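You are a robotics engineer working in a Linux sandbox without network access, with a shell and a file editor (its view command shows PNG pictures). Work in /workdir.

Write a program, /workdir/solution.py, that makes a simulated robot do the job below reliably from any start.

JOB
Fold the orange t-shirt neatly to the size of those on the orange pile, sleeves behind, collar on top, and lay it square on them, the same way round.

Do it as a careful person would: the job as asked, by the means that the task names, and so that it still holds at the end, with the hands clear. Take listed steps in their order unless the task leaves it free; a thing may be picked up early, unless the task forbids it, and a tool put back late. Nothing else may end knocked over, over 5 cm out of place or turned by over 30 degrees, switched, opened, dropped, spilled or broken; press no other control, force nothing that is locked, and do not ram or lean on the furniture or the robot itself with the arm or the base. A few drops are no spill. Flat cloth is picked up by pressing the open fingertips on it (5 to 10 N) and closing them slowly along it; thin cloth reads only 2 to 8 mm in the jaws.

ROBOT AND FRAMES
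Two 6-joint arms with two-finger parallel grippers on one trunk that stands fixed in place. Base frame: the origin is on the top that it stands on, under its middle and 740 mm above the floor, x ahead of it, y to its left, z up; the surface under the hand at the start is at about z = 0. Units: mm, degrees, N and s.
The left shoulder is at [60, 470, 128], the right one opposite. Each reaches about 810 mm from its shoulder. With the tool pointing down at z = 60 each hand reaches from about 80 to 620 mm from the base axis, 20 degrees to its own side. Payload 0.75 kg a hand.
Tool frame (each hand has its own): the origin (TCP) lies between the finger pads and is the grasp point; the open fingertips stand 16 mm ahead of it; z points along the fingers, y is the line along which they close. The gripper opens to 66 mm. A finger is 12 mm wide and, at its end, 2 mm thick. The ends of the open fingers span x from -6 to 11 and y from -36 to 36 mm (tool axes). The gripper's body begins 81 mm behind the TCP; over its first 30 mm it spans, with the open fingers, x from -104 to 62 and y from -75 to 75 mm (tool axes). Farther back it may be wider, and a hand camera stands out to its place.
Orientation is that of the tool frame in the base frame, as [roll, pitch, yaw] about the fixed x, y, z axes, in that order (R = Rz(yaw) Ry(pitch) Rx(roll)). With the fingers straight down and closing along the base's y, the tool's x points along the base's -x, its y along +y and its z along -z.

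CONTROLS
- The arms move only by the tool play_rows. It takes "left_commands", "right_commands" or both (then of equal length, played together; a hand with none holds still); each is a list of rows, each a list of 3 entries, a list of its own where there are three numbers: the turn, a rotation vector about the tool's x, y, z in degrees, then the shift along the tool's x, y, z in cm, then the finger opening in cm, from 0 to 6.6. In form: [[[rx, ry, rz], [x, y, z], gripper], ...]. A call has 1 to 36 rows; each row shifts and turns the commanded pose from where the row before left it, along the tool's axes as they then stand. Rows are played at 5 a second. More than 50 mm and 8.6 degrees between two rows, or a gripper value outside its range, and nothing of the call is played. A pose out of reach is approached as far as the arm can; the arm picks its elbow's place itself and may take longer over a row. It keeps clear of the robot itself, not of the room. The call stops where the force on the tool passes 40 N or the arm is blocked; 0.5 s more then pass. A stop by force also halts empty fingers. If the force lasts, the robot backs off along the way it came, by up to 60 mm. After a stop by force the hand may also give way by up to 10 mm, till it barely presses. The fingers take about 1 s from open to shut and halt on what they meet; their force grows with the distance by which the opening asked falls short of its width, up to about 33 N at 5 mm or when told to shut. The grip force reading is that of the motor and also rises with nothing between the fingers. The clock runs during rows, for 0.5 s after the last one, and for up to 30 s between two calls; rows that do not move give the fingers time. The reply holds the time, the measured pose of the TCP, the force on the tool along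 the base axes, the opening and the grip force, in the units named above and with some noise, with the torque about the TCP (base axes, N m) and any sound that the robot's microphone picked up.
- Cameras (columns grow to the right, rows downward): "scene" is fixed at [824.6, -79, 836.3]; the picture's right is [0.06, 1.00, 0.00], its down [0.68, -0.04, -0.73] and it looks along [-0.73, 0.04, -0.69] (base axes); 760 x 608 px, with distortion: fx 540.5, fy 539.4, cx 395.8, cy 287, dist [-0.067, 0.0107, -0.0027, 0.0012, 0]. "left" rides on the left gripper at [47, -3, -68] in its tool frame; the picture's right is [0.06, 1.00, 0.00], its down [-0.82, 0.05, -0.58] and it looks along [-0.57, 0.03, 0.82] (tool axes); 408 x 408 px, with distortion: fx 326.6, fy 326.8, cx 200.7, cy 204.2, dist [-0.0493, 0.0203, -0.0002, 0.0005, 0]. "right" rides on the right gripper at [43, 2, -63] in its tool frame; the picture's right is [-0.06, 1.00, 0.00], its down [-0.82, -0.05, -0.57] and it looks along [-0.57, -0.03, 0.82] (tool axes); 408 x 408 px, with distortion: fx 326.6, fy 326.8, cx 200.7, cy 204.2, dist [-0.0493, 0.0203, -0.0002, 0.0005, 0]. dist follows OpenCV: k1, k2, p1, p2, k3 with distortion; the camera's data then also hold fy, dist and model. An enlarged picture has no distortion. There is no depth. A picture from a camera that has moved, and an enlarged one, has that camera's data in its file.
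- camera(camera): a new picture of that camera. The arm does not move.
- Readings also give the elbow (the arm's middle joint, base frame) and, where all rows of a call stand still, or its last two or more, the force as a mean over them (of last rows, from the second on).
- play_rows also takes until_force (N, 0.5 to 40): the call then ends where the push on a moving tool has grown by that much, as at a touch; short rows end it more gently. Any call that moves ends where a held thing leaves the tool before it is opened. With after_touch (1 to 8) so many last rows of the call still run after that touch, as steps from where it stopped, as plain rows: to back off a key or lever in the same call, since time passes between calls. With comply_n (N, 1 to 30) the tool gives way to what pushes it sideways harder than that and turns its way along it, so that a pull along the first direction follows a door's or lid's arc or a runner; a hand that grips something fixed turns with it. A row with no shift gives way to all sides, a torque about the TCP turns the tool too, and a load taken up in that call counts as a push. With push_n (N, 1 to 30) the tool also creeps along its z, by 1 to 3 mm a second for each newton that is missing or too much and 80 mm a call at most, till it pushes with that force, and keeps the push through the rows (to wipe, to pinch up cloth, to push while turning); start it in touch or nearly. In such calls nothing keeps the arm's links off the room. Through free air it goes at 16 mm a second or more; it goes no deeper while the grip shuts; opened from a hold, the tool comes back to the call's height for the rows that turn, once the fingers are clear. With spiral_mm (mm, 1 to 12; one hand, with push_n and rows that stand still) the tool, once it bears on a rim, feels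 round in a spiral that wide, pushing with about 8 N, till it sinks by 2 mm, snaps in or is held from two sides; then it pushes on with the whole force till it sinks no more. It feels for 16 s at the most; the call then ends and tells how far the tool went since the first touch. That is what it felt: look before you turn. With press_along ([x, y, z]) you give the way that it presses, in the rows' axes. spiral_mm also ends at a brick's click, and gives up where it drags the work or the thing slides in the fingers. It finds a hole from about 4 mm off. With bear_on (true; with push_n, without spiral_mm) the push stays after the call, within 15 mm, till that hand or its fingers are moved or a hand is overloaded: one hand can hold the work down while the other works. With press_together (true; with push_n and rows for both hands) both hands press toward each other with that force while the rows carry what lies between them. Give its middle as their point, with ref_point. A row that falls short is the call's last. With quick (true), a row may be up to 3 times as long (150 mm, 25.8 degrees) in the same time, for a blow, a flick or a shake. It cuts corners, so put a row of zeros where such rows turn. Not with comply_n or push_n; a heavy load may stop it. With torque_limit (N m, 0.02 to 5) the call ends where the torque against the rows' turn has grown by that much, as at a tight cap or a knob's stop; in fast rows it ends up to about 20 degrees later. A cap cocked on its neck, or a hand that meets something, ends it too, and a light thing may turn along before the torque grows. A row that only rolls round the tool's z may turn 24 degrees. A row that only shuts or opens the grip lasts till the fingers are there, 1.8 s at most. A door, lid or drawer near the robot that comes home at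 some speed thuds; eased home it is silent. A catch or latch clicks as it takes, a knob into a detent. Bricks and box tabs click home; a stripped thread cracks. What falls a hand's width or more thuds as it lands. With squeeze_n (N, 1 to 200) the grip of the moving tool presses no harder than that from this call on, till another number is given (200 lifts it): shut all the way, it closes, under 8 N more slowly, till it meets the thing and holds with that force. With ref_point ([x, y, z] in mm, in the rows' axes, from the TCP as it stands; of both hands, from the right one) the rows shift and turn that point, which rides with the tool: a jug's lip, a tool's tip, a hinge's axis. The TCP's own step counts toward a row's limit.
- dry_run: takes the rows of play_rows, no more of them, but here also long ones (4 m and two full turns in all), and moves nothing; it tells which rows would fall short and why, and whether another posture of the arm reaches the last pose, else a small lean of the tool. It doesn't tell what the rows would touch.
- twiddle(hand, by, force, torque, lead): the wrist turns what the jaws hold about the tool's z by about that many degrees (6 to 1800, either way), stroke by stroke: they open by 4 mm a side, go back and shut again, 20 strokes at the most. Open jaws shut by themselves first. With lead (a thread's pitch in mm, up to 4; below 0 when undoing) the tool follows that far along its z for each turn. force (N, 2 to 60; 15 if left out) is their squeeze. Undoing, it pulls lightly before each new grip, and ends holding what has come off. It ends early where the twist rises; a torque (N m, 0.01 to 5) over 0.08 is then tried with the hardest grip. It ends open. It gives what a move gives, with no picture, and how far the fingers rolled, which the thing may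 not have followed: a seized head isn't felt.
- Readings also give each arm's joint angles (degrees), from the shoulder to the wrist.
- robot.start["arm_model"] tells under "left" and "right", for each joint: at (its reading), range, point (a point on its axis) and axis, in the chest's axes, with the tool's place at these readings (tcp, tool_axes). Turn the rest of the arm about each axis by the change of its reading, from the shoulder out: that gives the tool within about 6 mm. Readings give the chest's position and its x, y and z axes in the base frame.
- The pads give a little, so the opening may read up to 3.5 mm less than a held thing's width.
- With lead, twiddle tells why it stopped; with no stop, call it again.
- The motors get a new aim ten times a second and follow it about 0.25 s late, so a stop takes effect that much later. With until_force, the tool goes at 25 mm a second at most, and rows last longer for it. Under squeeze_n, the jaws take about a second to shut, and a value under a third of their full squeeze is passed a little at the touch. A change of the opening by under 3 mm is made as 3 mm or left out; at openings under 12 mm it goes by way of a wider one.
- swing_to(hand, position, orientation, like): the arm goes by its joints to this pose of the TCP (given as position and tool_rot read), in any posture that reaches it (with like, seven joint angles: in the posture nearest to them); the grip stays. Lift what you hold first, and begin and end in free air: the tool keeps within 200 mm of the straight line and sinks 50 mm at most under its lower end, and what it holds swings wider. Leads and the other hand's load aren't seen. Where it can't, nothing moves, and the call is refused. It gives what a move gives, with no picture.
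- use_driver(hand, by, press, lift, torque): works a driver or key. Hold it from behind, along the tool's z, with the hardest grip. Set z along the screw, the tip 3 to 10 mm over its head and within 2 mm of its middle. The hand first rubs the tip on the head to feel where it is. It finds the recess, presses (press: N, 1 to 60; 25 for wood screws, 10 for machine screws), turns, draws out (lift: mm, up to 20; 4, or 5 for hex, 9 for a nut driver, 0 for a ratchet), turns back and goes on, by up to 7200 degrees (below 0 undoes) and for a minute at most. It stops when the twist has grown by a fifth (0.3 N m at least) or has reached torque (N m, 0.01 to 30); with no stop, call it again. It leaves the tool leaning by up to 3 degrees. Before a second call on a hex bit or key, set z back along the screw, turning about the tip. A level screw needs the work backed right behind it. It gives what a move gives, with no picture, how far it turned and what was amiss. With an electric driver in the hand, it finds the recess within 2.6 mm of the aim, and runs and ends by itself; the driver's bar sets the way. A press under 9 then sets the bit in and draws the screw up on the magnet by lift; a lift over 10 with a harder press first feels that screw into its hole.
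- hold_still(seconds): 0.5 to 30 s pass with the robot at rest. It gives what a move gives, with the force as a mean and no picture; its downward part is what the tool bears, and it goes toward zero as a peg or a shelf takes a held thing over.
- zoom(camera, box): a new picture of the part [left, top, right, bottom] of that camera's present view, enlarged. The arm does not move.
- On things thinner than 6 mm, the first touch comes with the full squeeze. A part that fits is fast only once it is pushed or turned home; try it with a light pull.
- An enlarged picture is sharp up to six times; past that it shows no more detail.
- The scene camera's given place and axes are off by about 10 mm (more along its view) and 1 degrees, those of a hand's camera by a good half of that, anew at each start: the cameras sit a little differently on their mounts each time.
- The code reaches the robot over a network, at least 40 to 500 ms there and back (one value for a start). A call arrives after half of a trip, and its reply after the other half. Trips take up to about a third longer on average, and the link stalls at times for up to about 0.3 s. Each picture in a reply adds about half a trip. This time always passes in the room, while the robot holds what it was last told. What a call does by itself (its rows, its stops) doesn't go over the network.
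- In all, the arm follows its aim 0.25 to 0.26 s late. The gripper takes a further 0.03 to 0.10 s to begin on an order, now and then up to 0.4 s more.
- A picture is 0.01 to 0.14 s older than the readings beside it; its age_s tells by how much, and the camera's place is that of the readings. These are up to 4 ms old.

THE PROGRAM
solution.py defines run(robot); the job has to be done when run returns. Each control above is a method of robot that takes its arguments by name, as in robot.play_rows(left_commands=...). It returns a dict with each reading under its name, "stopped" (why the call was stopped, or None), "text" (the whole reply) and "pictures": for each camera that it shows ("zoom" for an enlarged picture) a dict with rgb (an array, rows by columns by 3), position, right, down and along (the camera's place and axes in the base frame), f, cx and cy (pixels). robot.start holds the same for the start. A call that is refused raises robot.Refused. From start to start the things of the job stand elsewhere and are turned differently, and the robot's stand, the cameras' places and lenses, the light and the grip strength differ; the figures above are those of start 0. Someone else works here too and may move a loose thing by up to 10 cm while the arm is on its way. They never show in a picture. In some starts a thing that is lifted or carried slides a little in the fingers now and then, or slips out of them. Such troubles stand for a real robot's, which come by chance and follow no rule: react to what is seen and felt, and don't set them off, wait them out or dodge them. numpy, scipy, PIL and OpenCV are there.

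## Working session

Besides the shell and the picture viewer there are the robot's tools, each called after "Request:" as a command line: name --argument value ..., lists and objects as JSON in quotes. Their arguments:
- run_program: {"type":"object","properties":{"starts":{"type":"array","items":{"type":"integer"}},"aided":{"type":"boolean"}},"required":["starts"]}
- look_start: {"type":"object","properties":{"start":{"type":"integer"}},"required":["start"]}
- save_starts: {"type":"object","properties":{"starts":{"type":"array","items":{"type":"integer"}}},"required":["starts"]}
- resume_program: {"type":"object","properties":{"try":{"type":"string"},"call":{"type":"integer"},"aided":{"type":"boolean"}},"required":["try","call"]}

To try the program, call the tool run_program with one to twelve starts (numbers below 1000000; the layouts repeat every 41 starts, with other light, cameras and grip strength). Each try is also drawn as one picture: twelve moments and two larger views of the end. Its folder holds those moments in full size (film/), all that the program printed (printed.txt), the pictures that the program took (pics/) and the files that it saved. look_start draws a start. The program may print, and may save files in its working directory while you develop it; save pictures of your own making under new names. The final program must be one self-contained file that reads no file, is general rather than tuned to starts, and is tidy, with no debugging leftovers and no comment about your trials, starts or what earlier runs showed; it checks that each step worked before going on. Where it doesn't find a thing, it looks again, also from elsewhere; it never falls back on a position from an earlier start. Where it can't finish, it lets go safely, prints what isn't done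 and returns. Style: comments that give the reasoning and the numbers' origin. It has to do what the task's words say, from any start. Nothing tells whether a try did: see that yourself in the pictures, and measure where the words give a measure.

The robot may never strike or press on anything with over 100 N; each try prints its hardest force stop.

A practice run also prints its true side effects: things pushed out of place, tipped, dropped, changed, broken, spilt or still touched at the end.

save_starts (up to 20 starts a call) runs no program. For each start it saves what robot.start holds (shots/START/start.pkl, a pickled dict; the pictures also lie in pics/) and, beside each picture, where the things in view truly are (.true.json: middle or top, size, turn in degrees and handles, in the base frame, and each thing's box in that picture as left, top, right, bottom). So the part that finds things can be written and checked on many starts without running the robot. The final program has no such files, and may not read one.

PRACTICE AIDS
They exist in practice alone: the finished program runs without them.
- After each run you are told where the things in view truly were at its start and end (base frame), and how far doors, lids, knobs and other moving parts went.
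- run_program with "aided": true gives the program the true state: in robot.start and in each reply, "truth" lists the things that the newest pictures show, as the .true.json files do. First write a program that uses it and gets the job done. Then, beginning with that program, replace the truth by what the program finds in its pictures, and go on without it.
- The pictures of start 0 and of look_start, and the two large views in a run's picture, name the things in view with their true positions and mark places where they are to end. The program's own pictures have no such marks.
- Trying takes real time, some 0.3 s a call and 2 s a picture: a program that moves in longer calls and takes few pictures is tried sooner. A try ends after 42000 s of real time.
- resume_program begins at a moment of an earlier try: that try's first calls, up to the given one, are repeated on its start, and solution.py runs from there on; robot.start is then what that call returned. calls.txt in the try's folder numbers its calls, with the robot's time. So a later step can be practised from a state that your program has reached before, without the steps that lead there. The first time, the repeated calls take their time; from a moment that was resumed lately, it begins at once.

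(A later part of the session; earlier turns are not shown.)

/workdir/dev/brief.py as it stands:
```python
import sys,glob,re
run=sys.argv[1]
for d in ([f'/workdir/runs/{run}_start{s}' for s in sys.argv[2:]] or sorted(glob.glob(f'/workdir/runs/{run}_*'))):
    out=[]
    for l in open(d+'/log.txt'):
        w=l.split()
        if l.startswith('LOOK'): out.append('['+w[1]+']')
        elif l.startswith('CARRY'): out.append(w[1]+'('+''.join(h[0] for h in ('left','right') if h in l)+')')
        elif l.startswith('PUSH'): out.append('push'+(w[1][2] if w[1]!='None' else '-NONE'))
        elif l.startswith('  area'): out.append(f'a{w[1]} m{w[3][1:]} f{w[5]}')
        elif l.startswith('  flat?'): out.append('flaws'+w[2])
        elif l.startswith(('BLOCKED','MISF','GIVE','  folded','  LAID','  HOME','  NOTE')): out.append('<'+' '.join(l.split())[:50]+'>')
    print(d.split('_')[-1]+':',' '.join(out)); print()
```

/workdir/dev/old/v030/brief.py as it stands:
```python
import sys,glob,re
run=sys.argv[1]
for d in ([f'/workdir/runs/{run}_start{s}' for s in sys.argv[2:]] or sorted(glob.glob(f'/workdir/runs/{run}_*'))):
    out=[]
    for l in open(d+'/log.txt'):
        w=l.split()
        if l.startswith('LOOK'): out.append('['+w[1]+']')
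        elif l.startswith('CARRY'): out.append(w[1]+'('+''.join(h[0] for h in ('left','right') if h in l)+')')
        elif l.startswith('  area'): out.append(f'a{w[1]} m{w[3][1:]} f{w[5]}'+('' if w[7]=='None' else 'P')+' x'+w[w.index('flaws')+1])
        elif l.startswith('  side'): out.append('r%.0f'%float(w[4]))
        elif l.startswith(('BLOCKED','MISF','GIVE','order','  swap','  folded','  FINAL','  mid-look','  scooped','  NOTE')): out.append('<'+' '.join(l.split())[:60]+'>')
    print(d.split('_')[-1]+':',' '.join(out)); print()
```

```bash
cd /workdir/dev; cat a.py
```

```text
# ---------------------------------------------------------------------------
# Taking hold of cloth and carrying it
# ---------------------------------------------------------------------------

HOVER_Z = 85.0     # fingertips clear a heap
AIM_Z = 28.0       # here the lag of the soft joints is read and made up for
PRESS_Z = -3.0     # the cloth is met at 3 mm and the arm gives about 1 mm a newton: 5 to 10 N
PRESS_SLIDE = 5.0  # under that push the soft joints let the fingertips slide this far outward
FELT_MOST = 11.0   # the table is felt up to 7 mm higher than reckoned
LANDING_PACE = 16.0  # mm a row, for the last step down to the table
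EMPTY = 1.0        # shut jaws read 0, and 2 to 8 mm with cloth


def solve_path(hand, way, skew, flip, level, give, hover_z):
    """(strain, postures) that hover over the way's first row and go through all its rows, or None.
    The jaws are alike both ways round; flip -1 is the way round opposite to the rows' heading."""
    path, strains = [], []
    for *point, yaw, lean, tilt in [[*way[0, :2], way[0, 2] + hover_z, *way[0, 3:]], *way]:
        wish = (yaw + skew + 90 * (1 - flip), flip * lean, flip * tilt)
        # Giving way to stay near the last posture is safe only where that has a bound.
        before = path[-1] if path and give < 90 else None
        q = posture(hand, np.array(point), wish[0], level or len(path) < 2, *wish[1:], before)
        if q is None or (path and np.abs(q - path[-1]).max() > 110):
            return None
        strains.append(1 - forward(hand, q)[3][:, 2] @ tool_axes(*wish)[:, 2])
        if path and strains[-1] > 1 - np.cos(np.radians(give)):
            return None
        path.append(q)
    path = np.array(path)
    if not allowed(hand, np.vstack([between(a, b, 4) for a, b in zip(path, path[1:])]), leeway=5).all():
        return None
    return 3 * strains[1] + strains[-1] + np.mean(strains) + np.abs(path[:, 5]).max() / 1500 + abs(skew) / 100, path


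def touches(hand, path, box, postures=slice(None), parts=slice(None)):
    """Whether these parts of the arm come within 5 mm of a box on the table, in these postures of the path."""
    centres = balls(hand, path[postures])[..., parts, :]
    beyond = np.concatenate([np.abs(box.local(centres[..., :2])) - (box.length / 2, box.width / 2),
                             centres[..., 2:] - box.top], -1)
    return (distance(np.maximum(beyond, 0), 0) < BALL_RADII[parts] + 5).any()


class Carry:
    """One grip with one or both hands, and the way that the fingertips go from there."""

    def __init__(self, ways, opening=44.0, pace=ROW_MM, skews=(0, 25, -25), level=False, give=180.0, hover_z=HOVER_Z,
                 boxes=()):
        """ways: for each hand rows of x, y, z, the heading of the ridge in its jaws, lean and tilt.
        skews: by how much the ridge may be turned where the arm could not reach otherwise.
        level: the tilt is kept all the way. give: by how many degrees the fingers may point otherwise.
        boxes: things to keep clear of, each as the arguments of touches after the postures."""
        self.ways = {hand: np.pad(way, ((0, 0), (0, 6 - way.shape[1]))) for hand, way in ways.items()}
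        self.opening, self.pace = opening, pace
        self.footprint = None  # points round where the cloth will lie
        self.paths, self.strain = {}, np.inf
        choices = []
        for hand, way in self.ways.items():
            found = []
            for skew in skews:
                if min((strain for strain, _ in found), default=1) > 0.6 or (len(ways) == 2 and len(skews) > 3):
                    found += filter(None, (solve_path(hand, way, skew, flip, level, give, hover_z) for flip in (1, -1)))
            found = [(strain, path) for strain, path in found if not any(touches(hand, path, *box) for box in boxes)]
            if not found:
                return
            choices.append(found)
        for chosen in sorted(product(*choices), key=lambda chosen: sum(strain for strain, _ in chosen)):
            paths = {hand: path for hand, (_, path) in zip(ways, chosen)}
            if len(ways) == 1 or arm_gap(paths) > ARM_GAP:
                self.paths, self.strain = paths, sum(strain for strain, _ in chosen)
                return

    @property
    def possible(self):
        return np.isfinite(self.strain)

    def postures(self, number):
        """Number 0 hovers, number 1 is at the first row."""
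        return {hand: path[number] for hand, path in self.paths.items()}

    def __len__(self):
        return 1 + len(next(iter(self.ways.values())))


def easiest(carries):
    return min((carry for carry in carries if carry and carry.possible), key=lambda carry: carry.strain, default=None)


def first_possible(costs, build, traits, tries=30):
    """The cheapest candidate that the arms can carry out. Those whose traits are less than 1
    from a failed one's would likely fail too, and so move down the list."""
    ranks = costs.copy()
    for _ in range(tries):
        number = np.argmin(ranks)
        if np.isinf(ranks[number]):
            break
        carry = build(number)
        if carry and carry.possible:
            carry.strain += costs[number] / 30
            return carry
        ranks[distance(traits, traits[number]) < 1] += 8
        ranks[number] = np.inf
    return None


def pinch_strain(hand, points, yaws):
    """For many points at once: by how much the hand must lean to pinch there; inf where it cannot."""
    leans = np.arange(-45.0, 46, 15)
    strain = np.full(len(points), np.inf)
    for flip in (0, 180):
        axes = tool_axes(np.asarray(yaws, float)[..., None] + flip, leans)
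        good = reaches(hand, lifted(points, 0.0)[:, None], axes, 36)
        strain = np.minimum(strain, np.where(good, 3 - 3 * np.cos(np.radians(leans)), np.inf).min(1))
    return strain


def smooth(corners, spacing=70.0):
    """Rows along a polyline, no more than spacing mm and 45 degrees of heading apart."""
    corners = np.array(corners, float)
    rows = [corners[0]]
    for a, b in zip(corners, corners[1:]):
        count = max(1, distance(a[:3], b[:3]) / spacing, np.abs(a - b)[3:4].sum() / 45)
        rows += list(between(a, b, int(np.ceil(count))))
    return np.array(rows)


def hover(arms, carry):
    hands = list(carry.paths)
    for hand in HANDS:
        if hand not in hands:
            arms.go_park(hand)
    for order in (hands, hands[::-1], hands):
        if all(arms.travel(hand, carry.paths[hand][0], carry.opening) for hand in order):
            return
        arms.go_park()
    raise Blocked('no way to the cloth')


def check_grip(arms, hands):
    if min(arms.width(hand) for hand in hands) < EMPTY:
        raise Blocked('no cloth in the fingers')


def shut(arms, postures):
    arms.play([(postures, 0.0, ROW_MM)])
    arms.holding = set(postures)
    check_grip(arms, postures)


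def press_z(hand, q):
    """The arm is the stiffer the nearer to its foot it presses."""
    return np.interp(distance(fingertip(hand, q)[:2], SHOULDER[hand][:2]), [230, 420], [0, PRESS_Z])


def pinch(arms, carry):
    hover(arms, carry)
    down = carry.postures(1)
    over = {hand: shifted(hand, q, [0, 0, AIM_Z]) for hand, q in down.items()}
    arms.play([(over, None, 30)])
    pressed = {}
    for hand, q in down.items():
        lag = np.clip(fingertip(hand, over[hand]) - arms.tip(hand), -10, 10)
        inward = unit(SHOULDER[hand][:2] - arms.tip(hand)[:2])
        pressed[hand] = shifted(hand, q, lag + [*PRESS_SLIDE * inward, press_z(hand, q)])
    arms.play([(pressed, None, 14)])
    shut(arms, pressed)
    log('pinched', [(h, arms.tip(h), fingertip(h, down[h]), arms.width(h)) for h in down])  #D


def follow(arms, carry, first=2, last=None):
    heights = np.min([way[:, 2] for way in carry.ways.values()], 0)
    arms.play([(carry.postures(number), None, carry.pace if heights[number - 1] > 16 else LANDING_PACE)
               for number in range(first, last or len(carry))])
    check_grip(arms, carry.paths)


def feel_table(arms, postures):
    """Sets the fingertips down where they should just meet the table, and tells how much higher they do."""
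    over = {hand: shifted(hand, q, [0, 0, 22]) for hand, q in postures.items()}
    arms.play([(over, None, 20)])
    lags = {hand: np.clip(fingertip(hand, q) - arms.tip(hand), -10, 10) for hand, q in over.items()}
    arms.play([({hand: shifted(hand, q, lags[hand] + [0, 0, press_z(hand, q) + 1]) for hand, q in postures.items()}, None, 10)])
    felt = {hand: (arms.tip(hand) - fingertip(hand, q))[2] for hand, q in postures.items()}
    log('  felt', felt)  #D
    if max(felt.values()) > FELT_MOST:
        raise Blocked('the fingertips came down on something')
    return felt


def glide(arms, stretches, rises, pace, most=(np.inf, np.inf)):
    """Follows lists of postures, each hand higher by its rise. After each list the soft joints' lag
    is read and made up for. most: how far a hand may lag and ride up. Returns the last aims."""
    lags = {hand: np.array([0, 0, 2.0]) for hand in rises}
    for stretch in stretches:
        aims = [{hand: shifted(hand, q, lags[hand] + [0, 0, rises[hand]]) for hand, q in postures.items()}
                for postures in stretch]
        arms.play([(postures, None, pace) for postures in aims])
        for hand, q in stretch[-1].items():
            short = fingertip(hand, q) + [0, 0, rises[hand]] - arms.tip(hand)
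            if np.hypot(*short[:2]) > most[0] or -short[2] > most[1]:
                raise Blocked('the fingertips are held up')
            lags[hand] += np.array([0.5, 0.5, 0.8]) * np.clip(short, -8, 8)
    return aims[-1]


def let_go(arms, hands, opening, outs=None):
    """Opens a little, so as not to shove the cloth, draws the fingers out of it and rises.
    outs: each hand's way out; along its fingers if not given."""
    def next_step(postures, choices):
        postures = dict(postures)
        for hand, q in postures.items():
            postures[hand] = next((choice for choice in choices(hand, q) if allowed(hand, choice, 10)
                                   and arms.keeps_apart({**postures, hand: choice})), q)
        return postures

    def ways_out(hand, q):
        out = outs[hand] if outs else np.array([0, 0, 4]) - 26 * forward(hand, q)[3][:, 2]
        return [shifted(hand, q, part * out) for part in (1, 0.6)]

    def ways_up(hand, q):
        # Where the arm is too short to rise straight, it swings up from the shoulder.
        return [shifted(hand, q, [0, 0, 65]), q - [0, 7, 0, 0, 0, 0], shifted(hand, q, [0, 0, 30])]

    here = {hand: arms.aim(hand) for hand in hands}
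    free = next_step(here, ways_out)
    arms.holding = set()
    with suppress(Blocked):
        arms.play([(here, opening, ROW_MM)])
    with suppress(Blocked):
        arms.play([(free, None, 18), (next_step(free, ways_up), None, 30)])


def pinch_and_carry(arms, carry):
    pinch(arms, carry)
    follow(arms, carry)
    let_go(arms, list(carry.paths), carry.opening - 16)


def release(arms, hands, opening):
    """Lets go; cloth that a stopped move has left hanging is lowered first."""
    for hand in sorted(arms.holding):
        tip, lowered = arms.tip(hand), None
        if tip[2] > 130 and arms.width(hand) > EMPTY:
            lowered = posture(hand, np.r_[tip[:2], 100.0], heading(-forward(hand, arms.aim(hand))[3][:, 0]))
        if lowered is not None and len(arms.route(hand, lowered, floor=60.0) or ()) == 1:
            with suppress(Blocked):
                arms.play([({hand: lowered}, None, 30)])
    let_go(arms, hands, opening)


# ---------------------------------------------------------------------------
# Where there is room
# ---------------------------------------------------------------------------

TO_ROBOT = np.minimum(distance(GRID, 0) - POLE_FOOT_RADIUS,
                      np.min([distance(GRID, SHOULDER[hand][:2]) for hand in HANDS], 0) - ARM_FOOT_RADIUS)
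EDGE_GAP = 10.0  # cloth that ends this far from the table's edge leaves a fingertip room to stand


class Room:
    """The free part of the table."""

    def __init__(self, pile, far_edge):
        x, y = GRID[..., 0], GRID[..., 1]
        self.pile, self.far_edge = pile, far_edge
        self.to_ends = np.minimum.reduce([x + 70, y - FREE_Y[0] - WALL_GAP, FREE_Y[1] - WALL_GAP - y])
        self.to_edge = np.minimum(far_edge - x, self.to_ends)
        self.to_things = np.minimum(signed_distance(polygon_mask(pile.corners())) - 8, TO_ROBOT)
        self.clearance = np.minimum(self.to_things, self.to_edge)

    def can_pinch(self, point):
        """Whether both open fingertips find the table there."""
        return point[0] < self.far_edge - 16

    def crowding(self, points, margin=25.0):
        """How much points (..., n, 2) lack of their margin to anything."""
        return (np.maximum(margin - map_value(self.clearance, points), 0)**2).mean(-1)**0.5


def placings(step=30.0, angle_step=15.0):
    """A grid of places and headings on the table: the places, the headings and their unit vectors."""
    x, y, angle = (part.ravel() for part in np.meshgrid(
        np.arange(30.0, 620, step), np.arange(-420.0, 421, step), np.arange(0.0, 360, angle_step)))
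    return np.c_[x, y], angle, directions_of(angle)


def placed(shape, places, directions):
    """A shape (n, 2) at each of the places, its x along each of the directions."""
    lefts = directions[..., ::-1] * (-1, 1)
    return places[..., None, :] + shape[..., :1] * directions[..., None, :] + shape[..., 1:] * lefts[..., None, :]


def stretch(hand, points, easy=570.0):
    """How far points lie beyond where the hand reaches with its fingers about down."""
    far = distance(points, SHOULDER[hand][:2])
    return np.maximum(far - easy, 0) + np.maximum(230 - far, 0)
```

```bash
cd /workdir/dev; cat w.py; cat r.py; cat e23.py; cat build.sh; ls; ls /workdir | head -50
```

```text
# ---------------------------------------------------------------------------
# Onto the pile
# ---------------------------------------------------------------------------
# Hung from one hand a folded shirt falls apart, and dragged it shoves the pile's top shirt off.
# So each hand slides a finger under one side, near the collar, and holds all layers there.

SCOOP_TILT, SCOOP_OPENING = -55.0, 60.0  # any flatter, and the finger rail would meet the table
SCOOP_RUN, SCOOP_DEPTH = 24.0, 36.0      # the lower finger glides from this far outside to this far under
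# From the lower fingertip to the middle between both, forward and up.
SCOOP_AHEAD, SCOOP_RISE = (SCOOP_OPENING / 2 + 1) * toward(-SCOOP_TILT)
FROM_FOLD = 135.0  # the hem's half still reaches well between the fingers
TAUT = 11.0        # each hand draws this far outward, or the shirt sags between them
# The fold's end droops, by about 80 mm. On this arc it meets the pile's edge whatever its droop, and is
# then drawn taut. Rows of how far the grips are from that edge, and how high over the pile; at the
# last height the lower finger can drop, as the jaws open, without dragging the pile.
LAY_ARC = np.array([[35, 145], [45, 112], [72, 82], [102, 60], [118, 44], [FROM_FOLD - 5, 31]])
PATS_AT = (-62.0, -24.0, 18.0)  # along the shirt, where the fold and the sleeves puff it up


def plan_transfer(stack, mask, pile):
    """The Carry that takes the folded shirt from the table onto the pile, or None."""
    spine = stack.point(np.array([FROM_FOLD - stack.length / 2, 0.0]))
    first = heading(stack.up)
    last = first + wrap(heading(pile.up) - first)
    fold_end = pile.centre - (stack.length + pile.length) / 4 * pile.up
    arc = [[*(fold_end + along * pile.up), pile.top + high, last] for along, high in LAY_ARC]
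    poses = np.vstack([[*spine, 70, first], [*(spine - 20 * stack.up), 140, first],
                       smooth([[*(spine - 30 * stack.up), arc[0][2], first], arc[0]], 80), arc[1:]])
    ways = {}
    for side in (1, -1):
        out = side * left_of(stack.up)
        reach = edge_at(mask, spine, out) - SCOOP_AHEAD
        rows = [[*(spine + (reach + step) * out), SCOOP_RISE, first] for step in (SCOOP_RUN, -SCOOP_DEPTH)]
        rows += [[*((x, y) + side * (reach - SCOOP_DEPTH + TAUT * (z > 70)) * toward(angle + 90)), z, angle]
                 for x, y, z, angle in poses]
        ways['left' if out[1] > 0 else 'right'] = np.c_[np.array(rows) + [0, 0, 0, 90 * side - 90],
                                                        np.tile([0, SCOOP_TILT], (len(rows), 1))]
    return easiest([Carry(ways, SCOOP_OPENING, 22.0, (0, 12, -12), give=20.0, boxes=[(pile, slice(5))])])


def plan_pats(pile, along):
    """Both hands' open fingers, laid low, press the shirt on the pile flat from both sides."""
    options = []
    for lean in (50.0, 38.0):
        ways = {}
        for side in (1, -1):
            inward = -side * left_of(pile.up)
            tip = pile.point(np.array([along, side * 36.0]))
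            ways['left' if inward[1] < 0 else 'right'] = np.array(
                [[*tip, pile.top + high, heading(inward), lean] for high in (9, 75)])
        options.append(Carry(ways, FULLY_OPEN, 16.0, (0,), level=True, give=12.0, hover_z=70.0))
    return next((carry for carry in options if carry.possible), None)


def transfer_costs(stack, pile, poses):
    """For many poses of the pile: below 1 where both hands can lay the shirt on it, even if a push
    should miss by a few centimetres, else inf."""
    ups = directions_of(poses[:, 2])
    # The hands need the room at the shirt's sides, so the pile has to stay behind them.
    behind = FROM_FOLD - stack.length / 2 - stack.local(placed(pile.rim(), poses[:, :2], ups))[..., 0].max(-1)
    # An arm reaches the start of the arc while its wrist is less than 600 mm from its shoulder.
    wrists = placed(np.array([[LAY_ARC[0, 0] - pile.length / 2, -230.0 * SIDE[hand]] for hand in HANDS]), poses[:, :2], ups)
    spans = distance(wrists, [SHOULDER[hand][:2] for hand in HANDS]).max(-1)
    costs = np.max([(65 - behind) / 23, (spans - 520) / 65, (42 - pile.gaps(poses, stack)) / 26,
                    np.abs(wrap(poses[:, 2] - stack.pose[2])) / 36], 0)
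    return np.where(costs < 1, costs, np.inf)


def scoop(arms, carry):
    hover(arms, carry)
    felt = feel_table(arms, carry.postures(1))
    # A tilted finger jams if it presses while it slides, so it keeps 2 mm above the table.
    steps = [[{hand: shifted(hand, path[1], part * (carry.ways[hand][1] - carry.ways[hand][0])[:3])
               for hand, path in carry.paths.items()}] for part in np.linspace(0, 1, 6)]
    shut(arms, glide(arms, steps, {hand: height + 2 for hand, height in felt.items()}, 8))
    return felt


def transfer(arms, carry):
    felt = scoop(arms, carry)
    log('  scooped', {h: (arms.tip(h), arms.width(h)) for h in HANDS})  #D
    try:
        follow(arms, carry, 3, len(carry) - 5)
        glide(arms, [[carry.postures(number) for number in numbers] for numbers in ((-5,), (-4, -3), (-2,), (-1,))],
              felt, carry.pace)
        check_grip(arms, HANDS)
    except Blocked:
        # What a hand still holds goes back to the bare table, the way it came.
        reached = 1 + np.argmin(distance(carry.ways['left'][:, :3], arms.tip('left')))
        arms.play([(carry.postures(number), None, carry.pace) for number in range(max(reached, 3), 2, -1)])
        raise
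    let_go(arms, HANDS, 30.0, {hand: np.r_[55 * toward(way[-1, 3] + 90), 16] for hand, way in carry.ways.items()})


def pat(arms, pile):
    for along in PATS_AT:
        if carry := plan_pats(pile, along):
            with suppress(Blocked):
                hover(arms, carry)
                arms.play([(carry.postures(1), None, carry.pace), (carry.postures(2), None, 30)])


def restore(robot, path, start, z=None):
    """Debug only: a Job from a stored look."""
    D = pickle.load(open(path, 'rb')); S = pickle.load(open('/workdir/shots/%d/start.pkl' % (start % 41), 'rb'))
    class Fake: pass
    fake = Fake(); fake.start = S
    job = Job(fake)
    job.arms.robot = job.eyes.robot = robot
    job.arms.reply = robot.start
    job.arms.commanded = D['commanded']
    job.arms.opening = {h: 66.0 for h in HANDS}
    job.eyes.errors = D['errors']; job.arms.offset = {h: D['errors'][h][:6] for h in HANDS}
    stack = lambda d: Stack(**{k: d[k] for k in ('centre', 'up', 'width', 'length', 'top')})
    job.far_edge = D["edge"]; job.set_pile(stack(D['pile'])); job.tag = 'restored'
    if D.get('home'): job.home = stack(D['home'])
    if 'free' in D: FREE_Y[:] = D['free']
    def mk(d):
        v = View.__new__(View); v.__dict__.update(d); return v
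    job.table = TableMap([mk(d) for d in D['views']], z or D.get('z', CLOTH_Z), pile=job.pile)
    job.mask = pieces(job.table.orange & ~polygon_mask(job.pile.corners(14)))[0]
    return job


def truth(job, tag):
    job.eyes.take('scene')
    job.arms.reply = {**job.arms.reply}
    r = job.arms.robot.camera(camera='scene')
    for t in r.get('truth', []):
        if 'neck' in t:
            c = np.array(t['centre']); up = unit(np.array(t['neck'][:2]) - c[:2]); A = np.array([up, left_of(up)])
            log('TRUTH', tag, c, 'top', t['top_z'], 'neck', t['neck'], ((np.array(t['corners'])[:, :2] - c[:2]) @ A.T).round().astype(int).tolist(), 'own', t['own_corners'])


def pat(job, points, up, z):
    """Both open fingers, leaning, press the cloth down at each of the points."""
    for point in points:
        options = []
        for hand in HANDS:
            for yaw in heading(up) + np.array([90, -90, 0, 180]):
                tip = point + 18 * toward(yaw)
                options.append(Carry({hand: np.array([[*tip, z, yaw, 50, 0], [*tip, z + 70, yaw, 50, 0]])}, 66.0, 15.0, (0,), level=True, give=9.0))
        carry = easiest(options)
        if carry:
            hover(job.arms, carry)
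            with suppress(Blocked):
                job.arms.play([(carry.postures(1), None, 15)])
            job.arms.play([(carry.postures(2), None, 25)])
    job.arms.go_park()


def side_views(job, centre, z):
    for hand in HANDS:
        o = job.eyes.outlooks[hand]
        c = lifted(centre, z)
        rays = unit(c - o.places)
        score = o.quality(lifted(centre + np.array([[110, 100], [110, -100], [-110, 100], [-110, -100]]), z)).min(1) > 0
        cost = np.where(score, -rays[:, 2] + distance(o.places, c) / 1500, 9)
        v = job.eyes.take_from(hand, o.joints[cost.argmin()])
        job.side = getattr(job, 'side', 0) + 1
        cv2.imwrite('side%d.png' % job.side, v.rgb[..., ::-1])
        job.arms.go_park(hand)


def run(robot):
    job = restore(robot, '/workdir/runs/034_start18/look08.pkl', 18)
    lie = Lie(*(np.array([117.9, -11.8]) + PATTERN_MIDDLE[0] * toward(1.2)), 1.2)
    truth(job, 'start')
    job.fold_across(lie)
    truth(job, 'cross')
    stack = job.folded_shirt(2.0)
    side_views(job, stack.centre, 20.0)
    pat(job, [stack.point(np.array(p)) for p in ([-80., 45], [-80, -45], [0, 45], [0, -45])], stack.up, 8.0)
    job.tag = 'pat'
    job.look(stack.corners(), FOLDED_Z)
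    truth(job, 'pat')
    stack = job.folded_shirt(2.0)
    side_views(job, stack.centre, 20.0)
    job.put_on_pile(stack, 3.0)
    truth(job, 'laid')
    side_views(job, job.pile.centre, 60.0)
    stack = job.pile
    pat(job, [stack.point(np.array(p)) for p in ([-80., 45], [-80, -45], [0, 45], [0, -45])], stack.up, 50.0)
    job.measure_pile(job.pile)
    truth(job, 'pat2')
    side_views(job, job.pile.centre, 60.0)
#!/bin/bash
# usage: build.sh files...   (concatenates into solution.py)
cd /workdir/dev; cat "$@" > ../solution.py; python -m py_compile ../solution.py && wc -l ../solution.py
a.py
after.sh
big.py
brief.py
build.sh
c.py
d.py
dry.pkl
e10.py
e11.py
e11lib.py
e12.py
e12lib.py
e13.py
e14.py
e15.py
e16.py
e17.py
e18.py
e19.py
e20.py
e21.py
e22.py
e23.py
e24.py
e8.py
e8lib.py
e9.py
ed.py
f.py
fake.py
fin.py
fits.py
g.py
k.py
lay.pkl
lay.py
layouts.py
lib0.py
looks.py
m.py
old
p.py
peeks.py
pushes.py
r.py
res.sh
s.py
sc.py
sn.py
sn2.py
t10.py
t11.py
t12.py
t13.py
t14.py
t15.py
t16.py
t17.py
t18.py
t19.py
t20.py
t21.py
t22.py
t23.py
t24.py
t25.py
t26.py
t27.py
t28.py
t29.py
t30.py
t31.py
t32.py
t33.py
t34.py
t35.py
t7.py
t8.py
t9.py
tr.py
tr2.py
u.py
v.py
vis0.py
w.py
y.py
z.py
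__pycache__
dev
pics
runs
shots
solution.py
start0
```

```bash
cd /workdir/dev; cat t31.py; OMP_NUM_THREADS=1 timeout 500 python t31.py 039 038 | fold -w 230
```

```text
# cross folds: grip widths against how far each sleeve tip moved outward
exec(open('/workdir/dev/looks.py').read().split("if __name__")[0])
import re
num=lambda s:[float(x) for x in re.findall(r'-?\d+\.?\d*',s.replace('float64',''))]
def mk(h,a):
    l=Lie(0,0,a); return Lie(*(np.array(h)-l.unfolded(np.zeros(2))),a)
def tips(d,n,lie):
    D=pickle.load(open(d+'/look%02d.pkl'%n,'rb')); t=[t for t in D['truth'] or [] if 'own_corners' in t]
    if not t: return None
    c=np.array(t[0]['own_corners'])[2:]; return np.c_[lie.on_pattern(c[:,:2]),c[:,2]]
rows=[]
for d in [d for r in sys.argv[1:] for d in sorted(glob.glob(f'/workdir/runs/{r}_*'))]:
    s=int(d.split('start')[1]); n=0; st=None
    for l in open(d+'/log.txt'):
        if l.startswith('LOOK'): n=int(l.split()[1])
        if l.startswith('  shoulders'): w=num(l); st=(n,w); P=None
        if l.startswith('pinched') and st and P is None:
            v=num(l); P={h:(v[7*i+2],v[7*i+6]) for i,h in enumerate(re.findall('left|right',l))}
        if l.startswith('  folded') and st:
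            f=num(l); k,w=st; st=None; lie=mk(w[2:4],w[4]); e=np.array(w[5:19]).reshape(2,7)
            a,b=tips(d,k,lie),tips(d,n,lie)
            if a is None or b is None or not P: continue
            for i in np.argsort(-a[:,1]):
                side=1 if a[i,1]>=a[:,1].max() else -1; h='left' if side>0 else 'right'
                rows.append((P[h][1],'%s:%d/%d %s z%4.1f w%4.1f | tip %3.0f %4.0f -> %4.0f out %4.0f | edge %3.0f | %3.0f fl %.2f'%(d[-11:-8].strip('/'),s,n,h[0],*P[h],a[i,0],side*a[i,1],side*b[i,1],side*(b[i,1]-a[i,1]),e[int(side<0),5],f[0],f[4])))
for r in sorted(rows): print(r[1])
038:34/16 r z 7.3 w 1.1 | tip 339   75 ->   81 out    6 | edge 100 | 184 fl 0.85
039:55/47 r z 6.0 w 1.6 | tip 341   57 ->   82 out   26 | edge  94 | 192 fl 0.33
038:39/21 r z 6.6 w 1.8 | tip 348   62 ->  104 out   42 | edge 103 | 193 fl 0.99
038:31/25 l z 9.0 w 1.9 | tip 349  -14 ->  107 out  120 | edge  90 | 183 fl 0.72
039:46/13 r z 7.8 w 1.9 | tip 349   58 ->   48 out  -10 | edge  97 | 190 fl 0.43
038:26/30 l z 8.0 w 2.0 | tip 369   71 ->   67 out   -4 | edge  98 | 188 fl 0.63
038:33/35 r z 6.6 w 2.0 | tip 354   54 ->   99 out   46 | edge  95 | 192 fl 0.51
038:36/13 r z 5.4 w 2.0 | tip 322   51 ->  113 out   62 | edge  94 | 203 fl 1.00
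038:36/20 r z 5.6 w 2.0 | tip 321   62 ->   59 out   -3 | edge  94 | 185 fl 0.66
039:45/16 r z 6.2 w 2.0 | tip 319   60 ->   73 out   13 | edge  96 | 177 fl 0.34
039:49/16 r z 7.0 w 2.0 | tip 292   36 ->   95 out   58 | edge 100 | 194 fl 0.51
039:41/16 r z 8.8 w 2.2 | tip 329   64 ->  139 out   75 | edge 101 | 225 fl 1.95
039:47/25 r z12.3 w 2.2 | tip 331   42 ->   78 out   36 | edge 101 | 209 fl 1.09
038:29/9 r z 9.2 w 2.4 | tip 299   46 ->   52 out    6 | edge  96 | 189 fl 0.37
039:41/25 l z 6.7 w 2.4 | tip 327   41 ->   96 out   55 | edge  99 | 211 fl 1.26
039:71/34 l z 6.7 w 2.4 | tip 341  -26 ->   32 out   58 | edge  99 | 211 fl 1.24
038:23/14 r z 2.8 w 2.5 | tip 308   63 ->   74 out   11 | edge  94 | 190 fl 0.76
039:41/25 r z10.4 w 2.6 | tip 345   11 ->   11 out    0 | edge 100 | 211 fl 1.26
039:42/26 l z10.4 w 2.9 | tip 309   50 ->   67 out   17 | edge  94 | 186 fl 0.21
039:47/16 l z10.5 w 2.9 | tip 360   27 ->   38 out   12 | edge 105 | 209 fl 1.36
039:47/16 r z11.6 w 2.9 | tip 341   71 ->  128 out   57 | edge 110 | 209 fl 1.36
038:26/30 r z 7.0 w 3.0 | tip 356   37 ->   55 out   18 | edge  95 | 188 fl 0.63
038:34/16 l z 6.7 w 3.0 | tip 351   18 ->   -0 out  -18 | edge  96 | 184 fl 0.85
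039:71/18 l z 7.7 w 3.0 | tip 348   32 ->   23 out   -9 | edge  99 | 216 fl 1.50
039:71/18 r z 4.8 w 3.0 | tip 325   18 ->   94 out   76 | edge  92 | 216 fl 1.50
038:23/14 l z 5.8 w 3.1 | tip 337   69 ->   62 out   -7 | edge  95 | 190 fl 0.76
039:41/38 r z 9.5 w 3.1 | tip 319   43 ->  134 out   91 | edge 101 | 227 fl 2.06
039:44/9 l z 6.4 w 3.1 | tip 333   45 ->   45 out   -0 | edge  95 | 194 fl 0.40
039:45/16 l z 5.8 w 3.1 | tip 316   64 ->   69 out    4 | edge  94 | 177 fl 0.34
039:46/13 l z 8.5 w 3.1 | tip 333   52 ->   52 out   -0 | edge  94 | 190 fl 0.43
038:38/24 r z10.1 w 3.2 | tip 366   52 ->   57 out    5 | edge  93 | 182 fl 0.48
039:43/19 r z 7.6 w 3.2 | tip 332   37 ->   71 out   34 | edge  98 | 189 fl 0.59
039:48/21 r z10.7 w 3.2 | tip 304   47 ->   29 out  -18 | edge  95 | 197 fl 0.41
038:28/9 r z10.7 w 3.3 | tip 326   49 ->   37 out  -12 | edge  92 | 184 fl 0.17
039:41/16 l z 8.2 w 3.4 | tip 368   56 ->   11 out  -46 | edge 101 | 225 fl 1.95
039:42/26 r z 9.7 w 3.4 | tip 311   71 ->   50 out  -21 | edge  96 | 186 fl 0.21
038:28/9 l z11.9 w 3.5 | tip 329   37 ->   -1 out  -38 | edge  91 | 184 fl 0.17
038:36/13 l z 7.3 w 3.5 | tip 359   72 ->   57 out  -15 | edge  93 | 203 fl 1.00
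039:47/33 l z10.5 w 3.6 | tip 352   59 ->   38 out  -21 | edge  95 | 212 fl 1.26
039:47/33 r z11.7 w 3.6 | tip 354   46 ->  126 out   80 | edge  98 | 212 fl 1.26
039:49/16 l z 9.3 w 3.6 | tip 353    3 ->   26 out   23 | edge  99 | 194 fl 0.51
038:39/21 l z 8.9 w 3.8 | tip 359   14 ->   10 out   -4 | edge 101 | 193 fl 0.99
039:43/19 l z 8.2 w 3.8 | tip 361   43 ->   37 out   -6 | edge  95 | 189 fl 0.59
038:33/16 r z 6.9 w 3.9 | tip 358   50 ->  123 out   74 | edge  96 | 214 fl 1.58
038:26/20 l z 8.2 w 4.0 | tip 331   58 ->   28 out  -30 | edge  98 | 218 fl 1.53
039:47/43 l z10.7 w 4.0 | tip 363    5 ->   55 out   51 | edge  93 | 208 fl 1.07
039:48/21 l z 8.8 w 4.0 | tip 341   60 ->   60 out   -1 | edge  95 | 197 fl 0.41
038:31/25 r z10.7 w 4.1 | tip 302   70 ->   46 out  -24 | edge  93 | 183 fl 0.72
038:36/20 l z 6.0 w 4.3 | tip 335   81 ->   43 out  -38 | edge  93 | 185 fl 0.66
038:38/24 l z 5.6 w 4.4 | tip 361   74 ->   59 out  -15 | edge  96 | 182 fl 0.48
038:29/9 l z 8.2 w 4.5 | tip 347   41 ->   23 out  -19 | edge  94 | 189 fl 0.37
039:71/34 r z 4.9 w 4.5 | tip 357   50 ->  123 out   73 | edge  97 | 211 fl 1.24
038:26/20 r z 5.9 w 4.6 | tip 363   48 ->   88 out   39 | edge 105 | 218 fl 1.53
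039:41/38 l z 9.1 w 5.3 | tip 329   97 ->  116 out   19 | edge 104 | 227 fl 2.06
038:33/35 l z 5.4 w 5.6 | tip 377    8 ->   21 out   13 | edge  95 | 192 fl 0.51
039:44/9 r z 5.7 w 5.6 | tip 338   47 ->   53 out    6 | edge  98 | 194 fl 0.40
039:47/43 r z12.4 w 5.8 | tip 337   46 ->   90 out   44 | edge  99 | 208 fl 1.07
039:47/25 l z10.6 w 6.1 | tip 347   80 ->   43 out  -36 | edge  98 | 209 fl 1.09
038:33/16 l z 5.5 w 6.7 | tip 371   58 ->   47 out  -10 | edge  90 | 214 fl 1.58
039:55/47 l z 6.0 w 6.9 | tip 369   39 ->   12 out  -27 | edge  95 | 192 fl 0.33
```

```bash
cd /workdir/dev; ls /workdir/runs | tail -30; python brief.py 039 47 41 | fold -w 230 | tail -70
```

```text
034_start4
034_start6
034_start7
035_start18
036_start18
037_start18
038_start14
038_start23
038_start26
038_start28
038_start29
038_start31
038_start32
038_start33
038_start34
038_start36
038_start38
038_start39
039_start41
039_start42
039_start43
039_start44
039_start45
039_start46
039_start47
039_start48
039_start49
039_start55
039_start63
039_start71
start47: [1] [2] pushr [3] a30 m.59 f1 hang(l) [4] a40 m.57 f1 hang(l) [5] a49 m.68 f1 hang(l) [6] a48 m.66 f1 hang(l) [7] a47 m.65 f-1 hang(l) [8] a41 m.59 f-1 hang(l) [9] a47 m.65 f1 hang(l) [10] a56 m.72 f-1 ends(lr) [11] a107 
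m.95 f-1 across(lr) [12] a90 m.84 f-1 hem(lr) [13] flaws1 side-1(lr) [14] side+1(lr) [15] cross(lr) [16] <folded 209 x 226 sticks 19 square 0.83 flaw 1.36 [> <MISFOLDED> a45 m.61 f1 hang(l) [17] a47 m.67 f1 hang(l) [18] a46 m.64 f
1 hang(l) [19] a48 m.63 f-1 ends(lr) [20] a95 m.97 f-1 cuffs(lr) [21] a117 m.95 f-1 hem(lr) [22] flaws2 side-1(lr) [23] side+1(lr) [24] cross(lr) [25] <folded 209 x 232 sticks 10 square 0.87 flaw 1.09 [> <MISFOLDED> a45 m.64 f-1 h
ang(l) [26] a39 m.58 f1 hang(l) [27] a54 m.67 f-1 ends(lr) [28] a91 m.93 f-1 cuffs(lr) [29] a114 m.96 f-1 hem(lr) [30] flaws3 side-1(lr) [31] side+1(lr) [32] cross(lr) [33] <folded 212 x 234 sticks 16 square 0.85 flaw 1.26 [> <MIS
FOLDED> a45 m.64 f-1 hang(l) [34] a47 m.65 f-1 hang(l) [35] a48 m.64 f1 ends(lr) [36] a82 m.93 f1 ends(lr) [37] a99 m.95 f-1 cuffs(lr) [38] a117 m.94 f-1 across(lr) [39] a94 m.88 f-1 hem(lr) [40] flaws6 side+1(lr) [41] side-1(lr) 
[42] cross(lr) [43] <folded 208 x 220 sticks 7 square 0.88 flaw 1.07 [ > <MISFOLDED> a43 m.66 f1 hang(l) [44] a45 m.66 f-1 hang(l) [45] a45 m.63 f1 hang(l) [46] a54 m.69 f1 ends(lr) [47] a89 m.95 f-1 <GIVE UP too many tries> pushr
 [48] pushr [49] pushr [50] pushr [51] pushr [52] pushr [53] pushr [54] pushr [55] pushr [56] <HOME 0.47 [ 157.3 -275.1 -18.8] [ 153.5 -283.8 -15>

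start41: [1] [2] pushr [3] pushl [4] pushr [5] pushr [6] pushr [7] a29 m.46 f1 hang(l) [8] a40 m.56 f1 hang(l) [9] a59 m.71 f1 ends(lr) [10] a96 m.96 f-1 cuffs(lr) [11] a109 m.96 f-1 across(lr) [12] a93 m.85 f-1 hem(lr) [13] flaws
5 side+1(lr) [14] side-1(lr) [15] cross(lr) [16] <folded 225 x 227 sticks 12 square 0.84 flaw 1.95 [> <MISFOLDED> a46 m.64 f-1 hang(l) [17] a45 m.64 f-1 hang(l) [18] a43 m.57 f1 ends(lr) [19] a91 m.96 f-1 cuffs(lr) [20] a116 m.95 
f-1 across(lr) [21] a99 m.89 f-1 hem(lr) [22] flaws-1 side-1(lr) [23] side+1(lr) [24] cross(lr) [25] <folded 211 x 232 sticks 6 square 0.88 flaw 1.26 [ > <MISFOLDED> a45 m.66 f1 hang(l) [26] a34 m.57 f1 hang(l) [27] a45 m.61 f1 en
ds(lr) [28] a66 m.76 f-1 apex(lr) [29] a130 m.93 f1 hang(l) [30] a47 m.60 f1 ends(lr) [31] a88 m.93 f-1 hem(lr) [32] flaws14 a133 m.94 f1 across(lr) [33] a89 m.85 f-1 hem(lr) [34] flaws46 a114 m.90 f-1 hem(lr) [35] flaws17 side+1(
lr) [36] side-1(lr) [37] cross(lr) [38] <folded 227 x 213 sticks 14 square 0.83 flaw 2.06 [> <MISFOLDED> a45 m.61 f-1 hang(l) [39] a36 m.53 f-1 hang(l) [40] a47 m.63 f1 hang(l) [41] a40 m.57 f1 hang(l) [42] a49 m.67 f-1 ends(lr) [
43] a78 m.89 f1 cuffs(lr) <BLOCKED stopped in row 12 (left hand): the held th> [44] a38 m.61 f1 hang(r) [45] a60 m.75 f1 ends(lr) [46] a69 m.78 f-1 apex(lr) [47] a126 m.91 f-1 hang(l) [48] a60 m.73 f-1 ends(lr) [49] a89 m.92 f-1 c
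uffs(lr) [50] a109 m.95 f-1 across(lr) [51] a94 m.91 f-1 <GIVE UP too many tries> push-NONE <HOME 13.40 [ 104.8 -209.9 30.8] [ 310.5 -381.8 -57> <GIVE UP the pile is not back in its place>
```

```bash
cd /workdir/dev; python sn2.py 1.3 250 4 039_start47:15,039_start47:16,039_start47:24,039_start47:25,039_start41:15,039_start41:16,039_start41:24,039_start41:25,039_start46:12,039_start46:13,039_start48:20,039_start48:21; cat sn2.py | head -30
```

```text
# big.py with the NEXT action's grips marked (green) : cell half cols RUN_startS:n,..
exec(open('/workdir/dev/big.py').read().split("if __name__=='__main__':\n    # big")[0])
cell,half,cols=float(sys.argv[1]),float(sys.argv[2]),int(sys.argv[3]); ims=[]
for a in sys.argv[4:]:
    d,ns=a.split(':')
    for n in ns.split(','):
        f=f'/workdir/runs/{d}/look{int(n):02d}.pkl'; _,p,T=load_look(f); o=outline(pieces(T.orange&~polygon_mask(p.corners(14)))[0]); c=(o.min(0)+o.max(0))/2
        im=fine(f,c,half,cell); q=lambda p:tuple(int(a) for a in (im.shape[0]-1-(np.array(p[:2])-c+half)/cell)[::-1])
        for g in pickle.load(open(f'/workdir/runs/{d}/look{int(n)+1:02d}.pkl','rb'))['marks'][::2]: cv2.circle(im,q(g),7,(0,120,0),2)
        ims.append(im)
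save('/tmp/a.png',tile(ims,cols))Traceback (most recent call last):
  File "/workdir/dev/sn2.py", line 5, in <module>
    d,ns=a.split(':')
    ^^^^
ValueError: too many values to unpack (expected 2)
```

View /tmp/a.png

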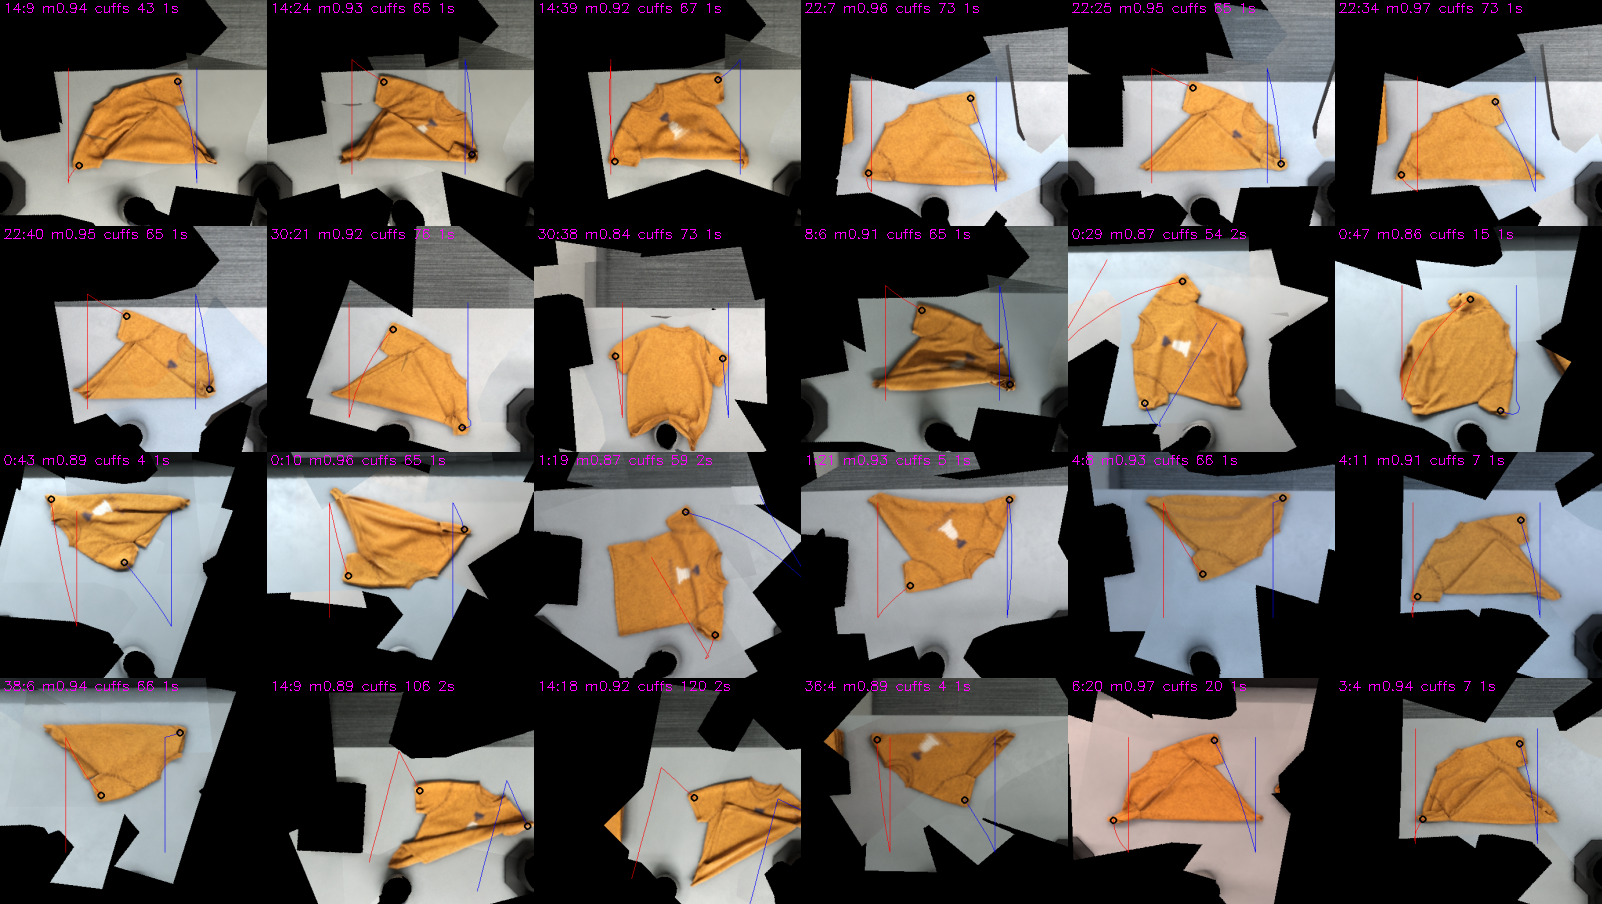

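```bash
cd /workdir/dev; python sn2.py 1.3 250 4 039_start47:15,16,24,25 039_start41:15,16,24,25 039_start46:12,13 039_start48:20,21
```

```text
(no output)
```

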